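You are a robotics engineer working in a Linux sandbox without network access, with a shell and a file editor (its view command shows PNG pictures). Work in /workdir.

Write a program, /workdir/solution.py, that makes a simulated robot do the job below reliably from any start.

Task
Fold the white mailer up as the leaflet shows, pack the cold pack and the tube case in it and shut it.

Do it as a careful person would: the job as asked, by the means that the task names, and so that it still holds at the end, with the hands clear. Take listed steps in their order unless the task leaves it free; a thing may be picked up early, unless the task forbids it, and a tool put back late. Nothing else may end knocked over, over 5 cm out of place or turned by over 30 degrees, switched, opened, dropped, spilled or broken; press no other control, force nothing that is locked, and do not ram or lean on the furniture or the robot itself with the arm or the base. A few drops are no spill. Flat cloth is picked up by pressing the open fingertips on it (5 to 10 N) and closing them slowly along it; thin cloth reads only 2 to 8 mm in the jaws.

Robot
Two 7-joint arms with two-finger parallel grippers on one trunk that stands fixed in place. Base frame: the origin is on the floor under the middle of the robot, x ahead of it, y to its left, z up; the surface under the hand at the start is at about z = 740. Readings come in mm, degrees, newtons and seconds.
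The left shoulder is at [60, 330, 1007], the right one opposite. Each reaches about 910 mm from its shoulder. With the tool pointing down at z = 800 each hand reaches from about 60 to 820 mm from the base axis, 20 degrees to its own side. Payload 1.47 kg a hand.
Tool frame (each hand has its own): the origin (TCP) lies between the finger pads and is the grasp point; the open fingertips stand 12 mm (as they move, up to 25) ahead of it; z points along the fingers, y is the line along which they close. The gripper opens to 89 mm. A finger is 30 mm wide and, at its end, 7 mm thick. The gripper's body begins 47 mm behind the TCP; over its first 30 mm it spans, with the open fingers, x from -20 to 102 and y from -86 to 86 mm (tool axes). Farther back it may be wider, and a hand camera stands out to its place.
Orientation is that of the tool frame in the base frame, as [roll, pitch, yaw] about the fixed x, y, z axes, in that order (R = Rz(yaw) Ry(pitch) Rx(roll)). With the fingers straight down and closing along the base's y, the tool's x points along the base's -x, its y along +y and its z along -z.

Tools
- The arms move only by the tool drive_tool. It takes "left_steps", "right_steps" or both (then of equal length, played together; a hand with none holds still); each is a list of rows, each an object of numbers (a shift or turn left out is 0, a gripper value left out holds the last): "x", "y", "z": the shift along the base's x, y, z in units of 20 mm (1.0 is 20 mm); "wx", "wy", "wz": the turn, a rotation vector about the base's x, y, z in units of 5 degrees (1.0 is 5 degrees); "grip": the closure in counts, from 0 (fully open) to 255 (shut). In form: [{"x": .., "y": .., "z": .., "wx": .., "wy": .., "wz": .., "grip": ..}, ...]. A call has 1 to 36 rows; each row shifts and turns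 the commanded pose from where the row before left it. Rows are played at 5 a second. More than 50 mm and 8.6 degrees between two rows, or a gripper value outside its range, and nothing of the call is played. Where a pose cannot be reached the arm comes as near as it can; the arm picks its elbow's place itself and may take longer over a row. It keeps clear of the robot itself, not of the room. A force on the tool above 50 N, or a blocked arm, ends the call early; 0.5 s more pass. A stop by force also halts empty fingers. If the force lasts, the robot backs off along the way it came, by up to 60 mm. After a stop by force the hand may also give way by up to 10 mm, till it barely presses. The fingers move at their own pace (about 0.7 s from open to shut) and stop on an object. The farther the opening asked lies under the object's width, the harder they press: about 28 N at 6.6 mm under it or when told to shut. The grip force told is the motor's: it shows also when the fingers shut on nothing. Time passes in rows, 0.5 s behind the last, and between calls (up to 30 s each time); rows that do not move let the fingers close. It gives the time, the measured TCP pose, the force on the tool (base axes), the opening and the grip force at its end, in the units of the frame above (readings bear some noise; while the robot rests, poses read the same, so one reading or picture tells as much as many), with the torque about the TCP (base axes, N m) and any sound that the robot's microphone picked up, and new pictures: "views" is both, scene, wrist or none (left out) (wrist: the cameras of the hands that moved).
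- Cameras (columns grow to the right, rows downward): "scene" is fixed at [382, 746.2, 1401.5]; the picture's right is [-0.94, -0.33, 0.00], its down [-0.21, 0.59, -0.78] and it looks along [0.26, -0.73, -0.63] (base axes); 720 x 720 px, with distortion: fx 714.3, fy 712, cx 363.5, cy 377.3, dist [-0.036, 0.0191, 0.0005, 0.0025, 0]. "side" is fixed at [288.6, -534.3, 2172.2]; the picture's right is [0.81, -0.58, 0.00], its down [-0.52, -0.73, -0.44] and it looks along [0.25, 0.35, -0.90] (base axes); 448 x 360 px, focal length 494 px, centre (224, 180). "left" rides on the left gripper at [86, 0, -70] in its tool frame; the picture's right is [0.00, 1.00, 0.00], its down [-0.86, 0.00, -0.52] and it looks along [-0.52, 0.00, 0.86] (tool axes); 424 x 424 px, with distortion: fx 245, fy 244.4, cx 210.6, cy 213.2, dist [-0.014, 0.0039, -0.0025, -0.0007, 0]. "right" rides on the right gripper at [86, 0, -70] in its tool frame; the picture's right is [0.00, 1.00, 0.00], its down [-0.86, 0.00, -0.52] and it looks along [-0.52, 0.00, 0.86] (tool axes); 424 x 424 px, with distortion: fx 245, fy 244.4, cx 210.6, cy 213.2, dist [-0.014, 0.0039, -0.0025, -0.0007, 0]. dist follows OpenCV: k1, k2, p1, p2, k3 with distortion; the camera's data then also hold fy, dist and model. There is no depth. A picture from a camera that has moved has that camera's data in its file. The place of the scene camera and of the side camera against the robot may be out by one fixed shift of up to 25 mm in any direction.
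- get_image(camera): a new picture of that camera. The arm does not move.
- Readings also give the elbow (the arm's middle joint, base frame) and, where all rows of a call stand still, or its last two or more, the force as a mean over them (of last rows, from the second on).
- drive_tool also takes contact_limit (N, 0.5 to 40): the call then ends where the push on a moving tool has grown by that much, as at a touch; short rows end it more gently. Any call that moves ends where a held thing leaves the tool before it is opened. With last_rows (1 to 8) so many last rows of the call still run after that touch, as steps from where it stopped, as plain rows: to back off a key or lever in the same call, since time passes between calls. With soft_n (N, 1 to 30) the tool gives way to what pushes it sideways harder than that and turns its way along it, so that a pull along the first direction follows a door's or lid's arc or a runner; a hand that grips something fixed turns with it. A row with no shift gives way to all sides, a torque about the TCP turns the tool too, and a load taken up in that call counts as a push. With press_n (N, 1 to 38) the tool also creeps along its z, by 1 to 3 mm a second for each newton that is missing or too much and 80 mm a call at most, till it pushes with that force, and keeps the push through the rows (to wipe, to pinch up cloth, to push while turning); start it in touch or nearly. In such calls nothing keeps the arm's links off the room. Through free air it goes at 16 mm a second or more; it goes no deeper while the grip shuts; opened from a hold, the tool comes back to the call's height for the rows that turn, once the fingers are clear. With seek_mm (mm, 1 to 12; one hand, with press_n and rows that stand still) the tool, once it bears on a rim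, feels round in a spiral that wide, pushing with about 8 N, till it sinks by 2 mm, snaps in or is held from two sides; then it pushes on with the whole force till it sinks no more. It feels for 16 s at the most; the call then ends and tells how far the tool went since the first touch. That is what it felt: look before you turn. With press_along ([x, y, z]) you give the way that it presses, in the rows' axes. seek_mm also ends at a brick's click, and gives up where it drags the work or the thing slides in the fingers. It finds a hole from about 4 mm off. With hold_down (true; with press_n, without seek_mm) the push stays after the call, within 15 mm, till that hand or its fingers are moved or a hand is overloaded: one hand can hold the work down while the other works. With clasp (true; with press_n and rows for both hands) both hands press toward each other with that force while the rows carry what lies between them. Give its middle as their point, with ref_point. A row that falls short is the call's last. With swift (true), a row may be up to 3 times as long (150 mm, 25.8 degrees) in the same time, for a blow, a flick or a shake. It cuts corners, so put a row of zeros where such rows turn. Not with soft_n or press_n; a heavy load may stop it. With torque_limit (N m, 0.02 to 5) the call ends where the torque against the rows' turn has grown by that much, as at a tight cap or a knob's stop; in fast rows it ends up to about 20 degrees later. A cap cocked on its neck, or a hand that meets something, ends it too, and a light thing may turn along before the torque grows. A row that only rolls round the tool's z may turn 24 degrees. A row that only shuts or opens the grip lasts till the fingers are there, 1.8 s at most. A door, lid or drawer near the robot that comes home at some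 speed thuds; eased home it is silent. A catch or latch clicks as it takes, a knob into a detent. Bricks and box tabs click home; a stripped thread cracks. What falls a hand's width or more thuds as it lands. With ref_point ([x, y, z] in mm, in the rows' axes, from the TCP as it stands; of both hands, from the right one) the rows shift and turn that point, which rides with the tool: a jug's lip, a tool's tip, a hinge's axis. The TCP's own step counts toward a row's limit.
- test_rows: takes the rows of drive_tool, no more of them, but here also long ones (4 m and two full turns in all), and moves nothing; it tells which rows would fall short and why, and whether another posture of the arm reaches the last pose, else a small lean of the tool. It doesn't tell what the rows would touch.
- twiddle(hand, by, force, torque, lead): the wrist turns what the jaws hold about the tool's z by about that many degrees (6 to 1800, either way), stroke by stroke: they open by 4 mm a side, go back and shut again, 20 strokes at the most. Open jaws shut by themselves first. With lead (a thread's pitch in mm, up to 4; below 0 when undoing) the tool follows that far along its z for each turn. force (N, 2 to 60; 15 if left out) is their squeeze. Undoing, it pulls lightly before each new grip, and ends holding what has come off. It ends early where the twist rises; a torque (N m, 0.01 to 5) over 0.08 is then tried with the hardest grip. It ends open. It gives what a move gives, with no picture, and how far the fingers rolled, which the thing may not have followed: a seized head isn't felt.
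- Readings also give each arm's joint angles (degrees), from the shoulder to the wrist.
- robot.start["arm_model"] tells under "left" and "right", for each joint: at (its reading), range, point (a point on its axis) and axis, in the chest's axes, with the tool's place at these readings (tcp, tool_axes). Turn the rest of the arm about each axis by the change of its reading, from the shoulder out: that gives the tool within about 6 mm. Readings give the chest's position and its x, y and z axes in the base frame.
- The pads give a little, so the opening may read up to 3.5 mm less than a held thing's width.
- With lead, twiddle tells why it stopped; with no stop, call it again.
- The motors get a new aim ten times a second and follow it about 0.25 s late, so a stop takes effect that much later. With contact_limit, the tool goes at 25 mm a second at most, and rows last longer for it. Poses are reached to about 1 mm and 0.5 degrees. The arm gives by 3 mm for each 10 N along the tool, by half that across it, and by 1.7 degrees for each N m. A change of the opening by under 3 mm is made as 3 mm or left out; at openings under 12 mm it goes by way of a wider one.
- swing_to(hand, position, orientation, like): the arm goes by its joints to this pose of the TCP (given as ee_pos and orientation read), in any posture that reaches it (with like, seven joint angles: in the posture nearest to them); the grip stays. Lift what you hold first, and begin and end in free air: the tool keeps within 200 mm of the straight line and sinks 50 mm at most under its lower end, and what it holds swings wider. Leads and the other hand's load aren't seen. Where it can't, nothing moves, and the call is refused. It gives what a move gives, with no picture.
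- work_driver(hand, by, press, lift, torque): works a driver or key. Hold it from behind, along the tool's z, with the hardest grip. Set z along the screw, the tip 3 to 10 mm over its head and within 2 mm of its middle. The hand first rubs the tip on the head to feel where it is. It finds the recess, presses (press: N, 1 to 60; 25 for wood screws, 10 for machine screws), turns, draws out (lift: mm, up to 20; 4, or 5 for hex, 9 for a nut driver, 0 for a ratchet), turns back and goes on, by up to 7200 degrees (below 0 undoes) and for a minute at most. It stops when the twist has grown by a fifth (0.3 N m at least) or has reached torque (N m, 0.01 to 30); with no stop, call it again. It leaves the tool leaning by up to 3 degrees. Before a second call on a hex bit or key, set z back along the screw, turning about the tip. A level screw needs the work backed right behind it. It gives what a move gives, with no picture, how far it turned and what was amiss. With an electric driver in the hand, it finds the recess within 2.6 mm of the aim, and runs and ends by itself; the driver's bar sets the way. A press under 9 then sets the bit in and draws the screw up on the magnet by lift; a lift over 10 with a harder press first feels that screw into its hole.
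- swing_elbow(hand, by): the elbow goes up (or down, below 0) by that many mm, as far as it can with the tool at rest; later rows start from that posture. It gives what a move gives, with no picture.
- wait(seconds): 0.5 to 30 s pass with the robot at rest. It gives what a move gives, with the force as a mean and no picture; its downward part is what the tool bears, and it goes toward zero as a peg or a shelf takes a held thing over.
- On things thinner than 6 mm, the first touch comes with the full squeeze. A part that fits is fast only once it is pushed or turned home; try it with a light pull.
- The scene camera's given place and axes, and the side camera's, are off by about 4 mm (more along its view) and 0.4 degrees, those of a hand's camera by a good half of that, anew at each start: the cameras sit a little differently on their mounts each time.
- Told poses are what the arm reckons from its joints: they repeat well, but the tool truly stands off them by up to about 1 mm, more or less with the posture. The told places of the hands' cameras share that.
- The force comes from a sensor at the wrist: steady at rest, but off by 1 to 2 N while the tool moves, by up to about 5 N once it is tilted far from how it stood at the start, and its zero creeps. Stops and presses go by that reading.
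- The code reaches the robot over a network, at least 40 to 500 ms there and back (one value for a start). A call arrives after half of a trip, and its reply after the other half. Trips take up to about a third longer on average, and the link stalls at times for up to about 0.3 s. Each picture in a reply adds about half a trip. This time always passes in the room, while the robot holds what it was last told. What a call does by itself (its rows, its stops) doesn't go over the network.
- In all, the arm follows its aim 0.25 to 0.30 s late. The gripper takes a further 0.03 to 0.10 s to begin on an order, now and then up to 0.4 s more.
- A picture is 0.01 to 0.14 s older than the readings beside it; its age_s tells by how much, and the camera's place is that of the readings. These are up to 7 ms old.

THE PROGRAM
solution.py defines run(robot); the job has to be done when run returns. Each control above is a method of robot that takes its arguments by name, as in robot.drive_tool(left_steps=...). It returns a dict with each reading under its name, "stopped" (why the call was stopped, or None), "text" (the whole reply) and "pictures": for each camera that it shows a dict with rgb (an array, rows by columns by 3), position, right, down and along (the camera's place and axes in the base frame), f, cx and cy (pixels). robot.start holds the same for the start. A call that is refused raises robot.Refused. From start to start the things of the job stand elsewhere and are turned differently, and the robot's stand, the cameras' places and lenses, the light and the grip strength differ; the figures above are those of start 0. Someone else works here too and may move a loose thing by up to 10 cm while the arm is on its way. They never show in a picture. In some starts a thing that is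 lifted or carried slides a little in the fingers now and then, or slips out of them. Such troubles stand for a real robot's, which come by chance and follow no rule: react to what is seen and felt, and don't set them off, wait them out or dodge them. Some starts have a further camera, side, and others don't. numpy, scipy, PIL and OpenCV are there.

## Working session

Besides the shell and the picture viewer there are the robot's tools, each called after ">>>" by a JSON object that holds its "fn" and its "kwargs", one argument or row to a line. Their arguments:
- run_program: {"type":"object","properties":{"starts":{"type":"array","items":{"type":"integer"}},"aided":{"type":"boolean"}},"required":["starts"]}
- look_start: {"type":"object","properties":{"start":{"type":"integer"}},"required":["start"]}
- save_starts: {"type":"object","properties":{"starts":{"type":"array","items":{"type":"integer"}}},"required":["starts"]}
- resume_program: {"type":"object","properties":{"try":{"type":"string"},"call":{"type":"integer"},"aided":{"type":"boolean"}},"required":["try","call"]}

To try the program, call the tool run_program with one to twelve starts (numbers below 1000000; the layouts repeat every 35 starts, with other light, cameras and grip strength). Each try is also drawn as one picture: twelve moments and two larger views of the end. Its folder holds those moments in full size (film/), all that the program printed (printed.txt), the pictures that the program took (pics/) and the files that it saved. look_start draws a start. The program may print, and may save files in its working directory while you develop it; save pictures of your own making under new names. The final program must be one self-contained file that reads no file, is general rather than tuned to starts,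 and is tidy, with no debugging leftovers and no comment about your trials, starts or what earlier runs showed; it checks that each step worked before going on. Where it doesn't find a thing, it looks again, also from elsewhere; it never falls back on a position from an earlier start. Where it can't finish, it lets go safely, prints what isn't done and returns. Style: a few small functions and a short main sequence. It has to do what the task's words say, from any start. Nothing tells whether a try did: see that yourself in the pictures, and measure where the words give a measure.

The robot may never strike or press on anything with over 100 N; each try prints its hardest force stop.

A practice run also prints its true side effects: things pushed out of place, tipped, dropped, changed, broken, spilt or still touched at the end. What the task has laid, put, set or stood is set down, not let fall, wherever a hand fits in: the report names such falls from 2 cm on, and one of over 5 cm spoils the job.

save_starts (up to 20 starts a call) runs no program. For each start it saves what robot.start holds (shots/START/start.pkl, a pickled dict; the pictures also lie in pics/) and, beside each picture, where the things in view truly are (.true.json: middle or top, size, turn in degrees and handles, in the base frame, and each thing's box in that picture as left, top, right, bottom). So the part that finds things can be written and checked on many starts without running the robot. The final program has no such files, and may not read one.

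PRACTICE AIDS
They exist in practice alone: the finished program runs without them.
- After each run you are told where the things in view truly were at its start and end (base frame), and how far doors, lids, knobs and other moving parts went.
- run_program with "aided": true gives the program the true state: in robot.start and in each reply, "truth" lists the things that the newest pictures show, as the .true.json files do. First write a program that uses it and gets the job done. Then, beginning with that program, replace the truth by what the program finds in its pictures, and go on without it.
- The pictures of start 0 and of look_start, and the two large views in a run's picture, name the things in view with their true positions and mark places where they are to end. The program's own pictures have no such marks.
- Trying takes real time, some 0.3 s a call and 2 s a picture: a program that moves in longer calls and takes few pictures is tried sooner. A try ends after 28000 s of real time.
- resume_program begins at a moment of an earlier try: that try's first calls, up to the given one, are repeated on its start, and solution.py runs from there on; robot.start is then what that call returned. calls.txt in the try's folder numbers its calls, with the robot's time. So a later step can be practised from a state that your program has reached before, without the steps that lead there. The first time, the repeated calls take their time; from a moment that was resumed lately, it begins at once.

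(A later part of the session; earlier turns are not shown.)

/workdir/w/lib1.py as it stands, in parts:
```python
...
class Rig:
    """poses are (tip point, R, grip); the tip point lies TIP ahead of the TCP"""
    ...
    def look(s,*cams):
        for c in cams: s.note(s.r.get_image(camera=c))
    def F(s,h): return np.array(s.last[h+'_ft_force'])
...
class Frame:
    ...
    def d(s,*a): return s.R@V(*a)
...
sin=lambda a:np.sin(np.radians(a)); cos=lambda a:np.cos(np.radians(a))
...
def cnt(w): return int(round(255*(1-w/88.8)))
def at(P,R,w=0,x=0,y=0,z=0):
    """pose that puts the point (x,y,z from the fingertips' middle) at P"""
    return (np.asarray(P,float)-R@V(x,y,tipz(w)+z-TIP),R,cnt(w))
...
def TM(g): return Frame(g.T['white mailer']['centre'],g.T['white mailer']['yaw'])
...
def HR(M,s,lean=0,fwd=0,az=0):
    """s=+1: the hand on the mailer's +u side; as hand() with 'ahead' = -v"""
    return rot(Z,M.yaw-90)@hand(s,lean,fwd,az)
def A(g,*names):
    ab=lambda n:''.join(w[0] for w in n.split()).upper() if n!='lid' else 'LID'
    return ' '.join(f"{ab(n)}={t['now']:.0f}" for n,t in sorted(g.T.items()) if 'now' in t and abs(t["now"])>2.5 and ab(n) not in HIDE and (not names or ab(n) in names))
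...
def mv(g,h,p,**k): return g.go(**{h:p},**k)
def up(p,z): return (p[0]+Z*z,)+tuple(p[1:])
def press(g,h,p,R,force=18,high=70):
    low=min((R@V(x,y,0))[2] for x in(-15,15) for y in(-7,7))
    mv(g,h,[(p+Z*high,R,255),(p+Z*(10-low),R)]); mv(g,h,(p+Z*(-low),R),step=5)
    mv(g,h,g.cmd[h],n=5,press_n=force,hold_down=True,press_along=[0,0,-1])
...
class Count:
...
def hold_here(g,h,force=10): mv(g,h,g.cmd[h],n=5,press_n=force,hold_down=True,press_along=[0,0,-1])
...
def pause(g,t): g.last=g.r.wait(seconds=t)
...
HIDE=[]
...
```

```bash
cd /workdir
cat >> w/lib1.py <<'E'

def lid_pose(M,s,a,r=80,u=40):
    return (M(s*u,54+15,64.3+6)+M.d(0,-sin(a),cos(a))*r+M.d(0,cos(a),sin(a))*1.5,HR(M,s,55),255)
E
cat w/lib1.py > solution.py; cat >> solution.py <<'E'

def run(robot):
    HIDE.extend('LBE LFE LIW LOW LWT RBE RFE RIW ROW RWT'.split())
    g=Rig(Count(robot,215)); M=Frame((513,-7),90); s=-1; h='right'
    def R(t):
        g.T={}; g.look('scene','side','left'); print(t,A(g),M.R.T@g.F(h),M.R.T@g.F('left'),g.T['white mailer']['centre'],g.r.n)
    mv(g,h,[(M(-170,60,200),HR(M,s,55),255),(M(-150,110,160),HR(M,s,55),255),lid_pose(M,s,-15)])
    mv(g,'left',g.cmd['left']+(cnt(25),),n=4); p,Q=g.cmd['left']; mv(g,'left',[(p-Q[:,2]*55,Q),(M(70,-100,100),Q),(M(45,-100,100),HR(M,1,25),255)]); R('free')
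    press(g,'left',M(35,-64,64.5),HR(M,1,25),12,30); R('guide')
    for a,b in ((-15,25),(25,50),(50,60),(60,68)):
        mv(g,h,[lid_pose(M,s,t) for t in np.linspace(a,b,1+(b-a)//5)],step=10); R(b)
    p,Q=g.cmd['left']; mv(g,'left',[(p+Z*12,Q),(M(60,-110,100),Q),(M(200,-110,140),Q)]); R('guide off')
    for a in (78,86,90,94):
        mv(g,h,lid_pose(M,s,a),step=4); R(a)
    mv(g,h,up(g.cmd[h],120),step=15); R('free'); pause(g,20); R('later')
E
python -c "import solution"
```

```text
(no output)
```

>>> {"fn": "resume_program", "kwargs": {
  "try": "043_start3",
  "call": 215,
  "aided": true
}}

```text
start 3: the program ran to its end; ended at 614 s after 56 calls; force stops 0; side effects: none; picture: runs/044_start3/film.png
truly, at the start (base frame, mm): white mailer middle [531.0, 42.0, 741.0], turned -79.0 degrees; cold pack middle [663.0, 307.0, 748.0], turned -65.0 degrees; white mailer inside top [535.0, 43.0, 743.0], turned -79.0 degrees; tube case middle [711.0, -303.0, 751.0], turned -125.0 degrees
truly, at the end (base frame, mm): white mailer middle [569.0, 8.0, 741.0], turned 122.0 degrees; cold pack middle [663.0, 307.0, 748.0], turned -65.0 degrees; tube case middle [711.0, -303.0, 751.0], turned -125.0 degrees; white mailer lid middle [540.0, -10.0, 853.0], turned to 20.6 degrees (shut 90.0, open 0.0); white mailer tuck flap middle [579.0, 14.0, 894.0], turned to 85.1 degrees (shut 90.0, open 0.0); white mailer left lid wing middle [601.0, -67.0, 845.0], turned to 92.8 degrees (shut 90.0, open 0.0); white mailer left wall top middle [616.0, -69.0, 805.0], turned to 79.9 degrees (shut 90.0, open 0.0); white mailer right lid wing middle [516.0, 71.0, 845.0], turned to 91.7 degrees (shut 90.0, open 0.0); white mailer right front ear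 middle [548.0, 101.0, 772.0], turned to 89.5 degrees (shut 90.0, open 0.0); white mailer back wall middle [523.0, -20.0, 773.0], turned to 91.0 degrees (shut 90.0, open 0.0); white mailer right wall top middle [522.0, 85.0, 805.0], turned to 80.6 degrees (shut 90.0, open 0.0); white mailer left inner wall middle [614.0, -66.0, 775.0], turned to 99.3 degrees (shut 90.0, open 0.0); white mailer right outer wall middle [520.0, 88.0, 773.0], turned to 89.6 degrees (shut 90.0, open 0.0); white mailer left outer wall middle [617.0, -72.0, 773.0], turned to 89.6 degrees (shut 90.0, open 0.0); white mailer right inner wall middle [523.0, 82.0, 775.0], turned to 98.6 degrees (shut 90.0, open 0.0); white mailer front wall middle [615.0, 36.0, 773.0], turned to 89.4 degrees (shut 90.0, open 0.0)
truly, parts that move: white mailer front wall turns from 90 (shut) to 0 (open) degrees: 90.6 at the start, 87.6 to 90.7 on the way, 89.4 at the end; white mailer right inner wall turns from 90 (shut) to 0 (open) degrees: 99.4 at the start, 98.6 to 99.4 on the way, 98.6 at the end; white mailer right wall top turns from 90 (shut) to 0 (open) degrees: 79.8 at the start, 79.8 to 80.6 on the way, 80.6 at the end; white mailer right outer wall turns from 90 (shut) to 0 (open) degrees: 89.6 at the start, 89.6 to 89.6 on the way, 89.6 at the end; white mailer right back ear turns from 90 (shut) to 0 (open) degrees: 89.5 at the start, 89.5 to 89.5 on the way, 89.5 at the end; white mailer left lid wing turns from 90 (shut) to 0 (open) degrees: 93.1 at the start, 92.8 to 93.1 on the way, 92.8 at the end; white mailer left wall top turns from 90 (shut) to 0 (open) degrees: 79.9 at the start, 79.9 to 79.9 on the way, 79.9 at the end; white mailer right lid wing turns from 90 (shut) to 0 (open) degrees: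 92.9 at the start, 91.7 to 92.9 on the way, 91.7 at the end
free BW=89 FW=90 LLW=93 RLW=92 TF=104 [-0.3  0.1 -0.3] [ 0.5 -0.4  0. ] [514.0, -2.0, 741.0] 221
guide BW=89 FW=90 LLW=93 RLW=92 TF=104 [-0.2  0.1 -0.3] [ 2.1 -0.2 11.6] [514.0, -3.0, 744.0] 227
25 BW=91 FW=91 LLW=93 LID=15 RLW=92 TF=104 [0.1 2.5 2.5] [ 1.1 -2.4 10.7] [514.0, -3.0, 746.0] 231
50 BW=91 FW=90 LLW=93 LID=36 RLW=92 TF=104 [-5.2  7.7  8.9] [ 1.5 -4.7 10.7] [521.0, -6.0, 743.0] 235
60 BW=91 FW=89 LLW=93 LID=37 RLW=92 TF=101 [-8.8 14.5 22.8] [ 2.5 -9.2 10.2] [529.0, -7.0, 741.0] 239
68 BW=91 FW=88 LLW=93 LID=38 RLW=92 TF=99 [-12.   21.9  38.7] [  2.5 -16.3   9.5] [532.0, -7.0, 741.0] 243
guide off BW=91 FW=89 LLW=93 LID=20 RLW=92 TF=85 [-0.3  0.2 -0.3] [ 0.3 -0.3  0.3] [555.0, 0.0, 741.0] 247
78 BW=91 FW=89 LLW=93 LID=21 RLW=92 TF=85 [-0.1  0.2 -0.3] [ 0.4 -0.3  0. ] [562.0, 4.0, 741.0] 251
86 BW=91 FW=89 LLW=93 LID=21 RLW=92 TF=85 [-0.3 -0.2 -0.6] [ 0.6 -0.3  0. ] [566.0, 6.0, 741.0] 255
90 BW=91 FW=89 LLW=93 LID=21 RLW=92 TF=85 [-0.5  0.3  0. ] [ 0.6 -0.3  0. ] [567.0, 7.0, 741.0] 259
94 BW=91 FW=89 LLW=93 LID=21 RLW=92 TF=85 [-0.2 -0.1 -0.2] [ 0.5 -0.2  0. ] [569.0, 8.0, 741.0] 263
free BW=91 LLW=93 LID=21 RLW=92 TF=85 [ 0.  -0.3 -0.6] [ 0.6 -0.3 -0.1] [569.0, 8.0, 741.0] 267
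later BW=91 LLW=93 LID=21 RLW=92 TF=85 [-0.   0.3 -0.4] [ 0.7 -0.2 -0.2] [569.0, 8.0, 741.0] 271
```

```bash
cd /workdir
cat >> w/lib1.py <<'E'

def rim_hold(g,h,M,s,force=16):
    R=HR(M,s,12,0,90); P=lambda z:at(M(s*88.5,0,z),R,40,-15)
    mv(g,h,[P(130),P(74)]); mv(g,h,P(67),step=4); hold_here(g,h,force)
def shut_pose(M,s,a,r,w,u=10):
    """upright; the back jaw's pad corner lies on the lid at r from its hinge"""
    p=M(s*u,54,64.3)+M.d(0,-sin(a),cos(a))*r+M.d(0,cos(a),sin(a))*1.5
    return at(p-M.d(0,w/2,0),HR(M,s,0,0,90),w)
E
cat w/lib1.py > solution.py; cat >> solution.py <<'E'

def run(robot):
    HIDE.extend('LBE LFE LIW LOW LWT RBE RFE RIW ROW RWT'.split())
    g=Rig(Count(robot,215)); M=Frame((513,-7),90); s=-1; h='right'
    def R(t):
        g.T={}; g.look('scene','side'); print(t,A(g),M.R.T@g.F(h),M.R.T@g.F('left'),g.T['white mailer']['centre'],g.T['white mailer']['yaw'],g.r.n); return TM(g)
    mv(g,'left',g.cmd['left']+(cnt(30),),n=4); p,Q=g.cmd['left']; mv(g,'left',[(p-Q[:,2]*55,Q),(M(150,-70,130),Q)]); M=R('free')
    rim_hold(g,'left',M,1); M=R('held')
    P=shut_pose(M,s,-6,80,80); mv(g,h,[up(P,80),P])
    mv(g,h,[shut_pose(M,s,a,80,80) for a in range(0,31,5)],step=10); R(30)
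    for k in ((40,65,70),(48,52,54),(54,52,50),(60,52,49),(66,52,49),(72,52,50),(80,60,62),(86,70,62),(90,75,62),(93,75,62)):
        mv(g,h,shut_pose(M,s,*k),step=5,n=3); R(k)
    mv(g,h,up(g.cmd[h],120),step=15); R('free'); pause(g,20); R('later')
E
python -c "import solution"
```

```text
(no output)
```

>>> {"fn": "resume_program", "kwargs": {
  "try": "043_start3",
  "call": 215,
  "aided": true
}}

```text
start 3: the program ran to its end; ended at 607 s after 50 calls; force stops 0; side effects: mailer right roll is still touched; picture: runs/045_start3/film.png
truly, at the start (base frame, mm): white mailer middle [531.0, 42.0, 741.0], turned -79.0 degrees; cold pack middle [663.0, 307.0, 748.0], turned -65.0 degrees; white mailer inside top [535.0, 43.0, 743.0], turned -79.0 degrees; tube case middle [711.0, -303.0, 751.0], turned -125.0 degrees
truly, at the end (base frame, mm): white mailer middle [511.0, -1.0, 741.0], turned 95.0 degrees; cold pack middle [663.0, 307.0, 748.0], turned -65.0 degrees; tube case middle [711.0, -303.0, 751.0], turned -125.0 degrees; white mailer right wall top middle [504.0, 88.0, 805.0], turned to 80.6 degrees (shut 90.0, open 0.0); white mailer right outer wall middle [504.0, 92.0, 773.0], turned to 90.4 degrees (shut 90.0, open 0.0); white mailer right front ear middle [534.0, 91.0, 772.0], turned to 90.0 degrees (shut 90.0, open 0.0); white mailer lid middle [503.0, -1.0, 831.0], turned to 59.0 degrees (shut 90.0, open 0.0); white mailer tuck flap middle [555.0, 3.0, 830.0], turned to 105.6 degrees (shut 90.0, open 0.0); white mailer back wall middle [458.0, -5.0, 773.0], turned to 90.7 degrees (shut 90.0, open 0.0); white mailer front wall middle [565.0, 4.0, 773.0], turned to 89.5 degrees (shut 90.0, open 0.0);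 white mailer left lid wing middle [522.0, -81.0, 811.0], turned to 92.9 degrees (shut 90.0, open 0.0); white mailer left wall top middle [519.0, -90.0, 805.0], turned to 79.9 degrees (shut 90.0, open 0.0); white mailer left inner wall middle [518.0, -87.0, 775.0], turned to 99.3 degrees (shut 90.0, open 0.0); white mailer left outer wall middle [519.0, -94.0, 773.0], turned to 89.6 degrees (shut 90.0, open 0.0); leaflet middle [956.0, 64.0, 873.0], turned -85.0 degrees
truly, parts that move: white mailer front wall turns from 90 (shut) to 0 (open) degrees: 90.5 at the start, 89.5 to 90.5 on the way, 89.5 at the end; white mailer right inner wall turns from 90 (shut) to 0 (open) degrees: 99.3 at the start, 98.7 to 99.3 on the way, 98.7 at the end; white mailer right wall top turns from 90 (shut) to 0 (open) degrees: 79.9 at the start, 79.9 to 80.6 on the way, 80.6 at the end; white mailer right outer wall turns from 90 (shut) to 0 (open) degrees: 89.6 at the start, 89.6 to 90.4 on the way, 90.4 at the end; white mailer tuck flap turns from 90 (shut) to 0 (open) degrees: 104.4 at the start, 103.2 to 119.4 on the way, 105.6 at the end; white mailer back wall turns from 90 (shut) to 0 (open) degrees: 89.4 at the start, 89.4 to 91.2 on the way, 90.7 at the end; white mailer lid turns from 90 (shut) to 0 (open) degrees: 0.4 at the start, -0.1 to 91.5 on the way, 59 at the end; white mailer left inner wall turns from 90 (shut) to 0 (open) degrees: 99.4 at the start, 99.3 to 99.4 on the way, 99.3 at the end
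free BW=89 FW=90 LLW=93 RLW=90 TF=104 [-0.3  0.1 -0.6] [ 0.4 -0.2 -0.3] [508.0, 0.0, 741.0] 94.0 219
held BW=89 FW=90 LLW=93 RLW=90 TF=104 [-0.4 -0.2 -0.6] [ 3.7  4.7 16.7] [509.0, 0.0, 741.0] 94.0 224
30 BW=91 FW=90 LLW=93 LID=26 RLW=90 TF=104 [0.2 2.5 1. ] [ 2.3  2.1 15.4] [510.0, 0.0, 741.0] 95.0 228
(40, 65, 70) BW=91 FW=90 LLW=93 LID=36 TF=104 [-0.1  1.2  2.5] [ 2.1  2.1 15.1] [510.0, 0.0, 741.0] 95.0 231
(48, 52, 54) BW=91 FW=90 LLW=93 LID=44 TF=111 [-0.6 -0.1  3. ] [ 2.1  2.  15. ] [510.0, 0.0, 741.0] 94.0 234
(54, 52, 50) BW=91 FW=90 LLW=93 LID=49 TF=115 [-1.1  0.4  4.1] [ 2.6  2.  14.9] [510.0, 0.0, 741.0] 94.0 237
(60, 52, 49) BW=91 FW=90 LLW=93 LID=56 TF=119 [-0.6  1.3  3.6] [ 2.7  1.9 15.2] [510.0, 0.0, 741.0] 94.0 240
STOP stopped in row 3 (right hand): the held thing left the tool; the commanded pose is now the measured one
(66, 52, 49) BW=91 FW=90 LLW=93 LID=62 TF=118 [-2.2  0.6  4.5] [ 2.4  1.8 14.8] [510.0, 0.0, 741.0] 94.0 244
(72, 52, 50) BW=91 FW=90 LLW=93 LID=66 TF=114 [-3.2  1.6  7.1] [ 2.5  1.6 15. ] [510.0, 0.0, 741.0] 94.0 247
(80, 60, 62) BW=91 FW=90 LLW=93 LID=78 TF=103 [-0.5  2.3  2.2] [ 2.2  1.5 14.7] [511.0, 0.0, 741.0] 95.0 250
(86, 70, 62) BW=91 FW=90 LLW=93 LID=85 TF=103 [-0.5  1.5  1.5] [ 1.6  1.7 16.1] [511.0, 0.0, 741.0] 95.0 253
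(90, 75, 62) BW=91 FW=90 LLW=93 LID=90 TF=103 [-0.1  1.1  1.5] [ 1.5  1.6 15.9] [511.0, 0.0, 741.0] 95.0 256
(93, 75, 62) BW=91 FW=90 LLW=93 LID=92 TF=103 [ 0.1 -0.1  3. ] [ 1.5  1.6 16.1] [511.0, 0.0, 741.0] 95.0 259
free BW=91 FW=90 LLW=93 LID=61 TF=106 [-0.6 -0.1 -0.6] [ 1.6  1.7 15.8] [511.0, 0.0, 741.0] 95.0 262
later BW=91 FW=90 LLW=93 LID=59 TF=106 [-0.3 -0.2 -0.7] [ 1.5  1.4 15.5] [511.0, -1.0, 741.0] 95.0 265
```

```bash
cd /workdir; ls; wc -l w/lib1.py
```

```text
pics
runs
shots
solution.py
start0
w
307 w/lib1.py
```

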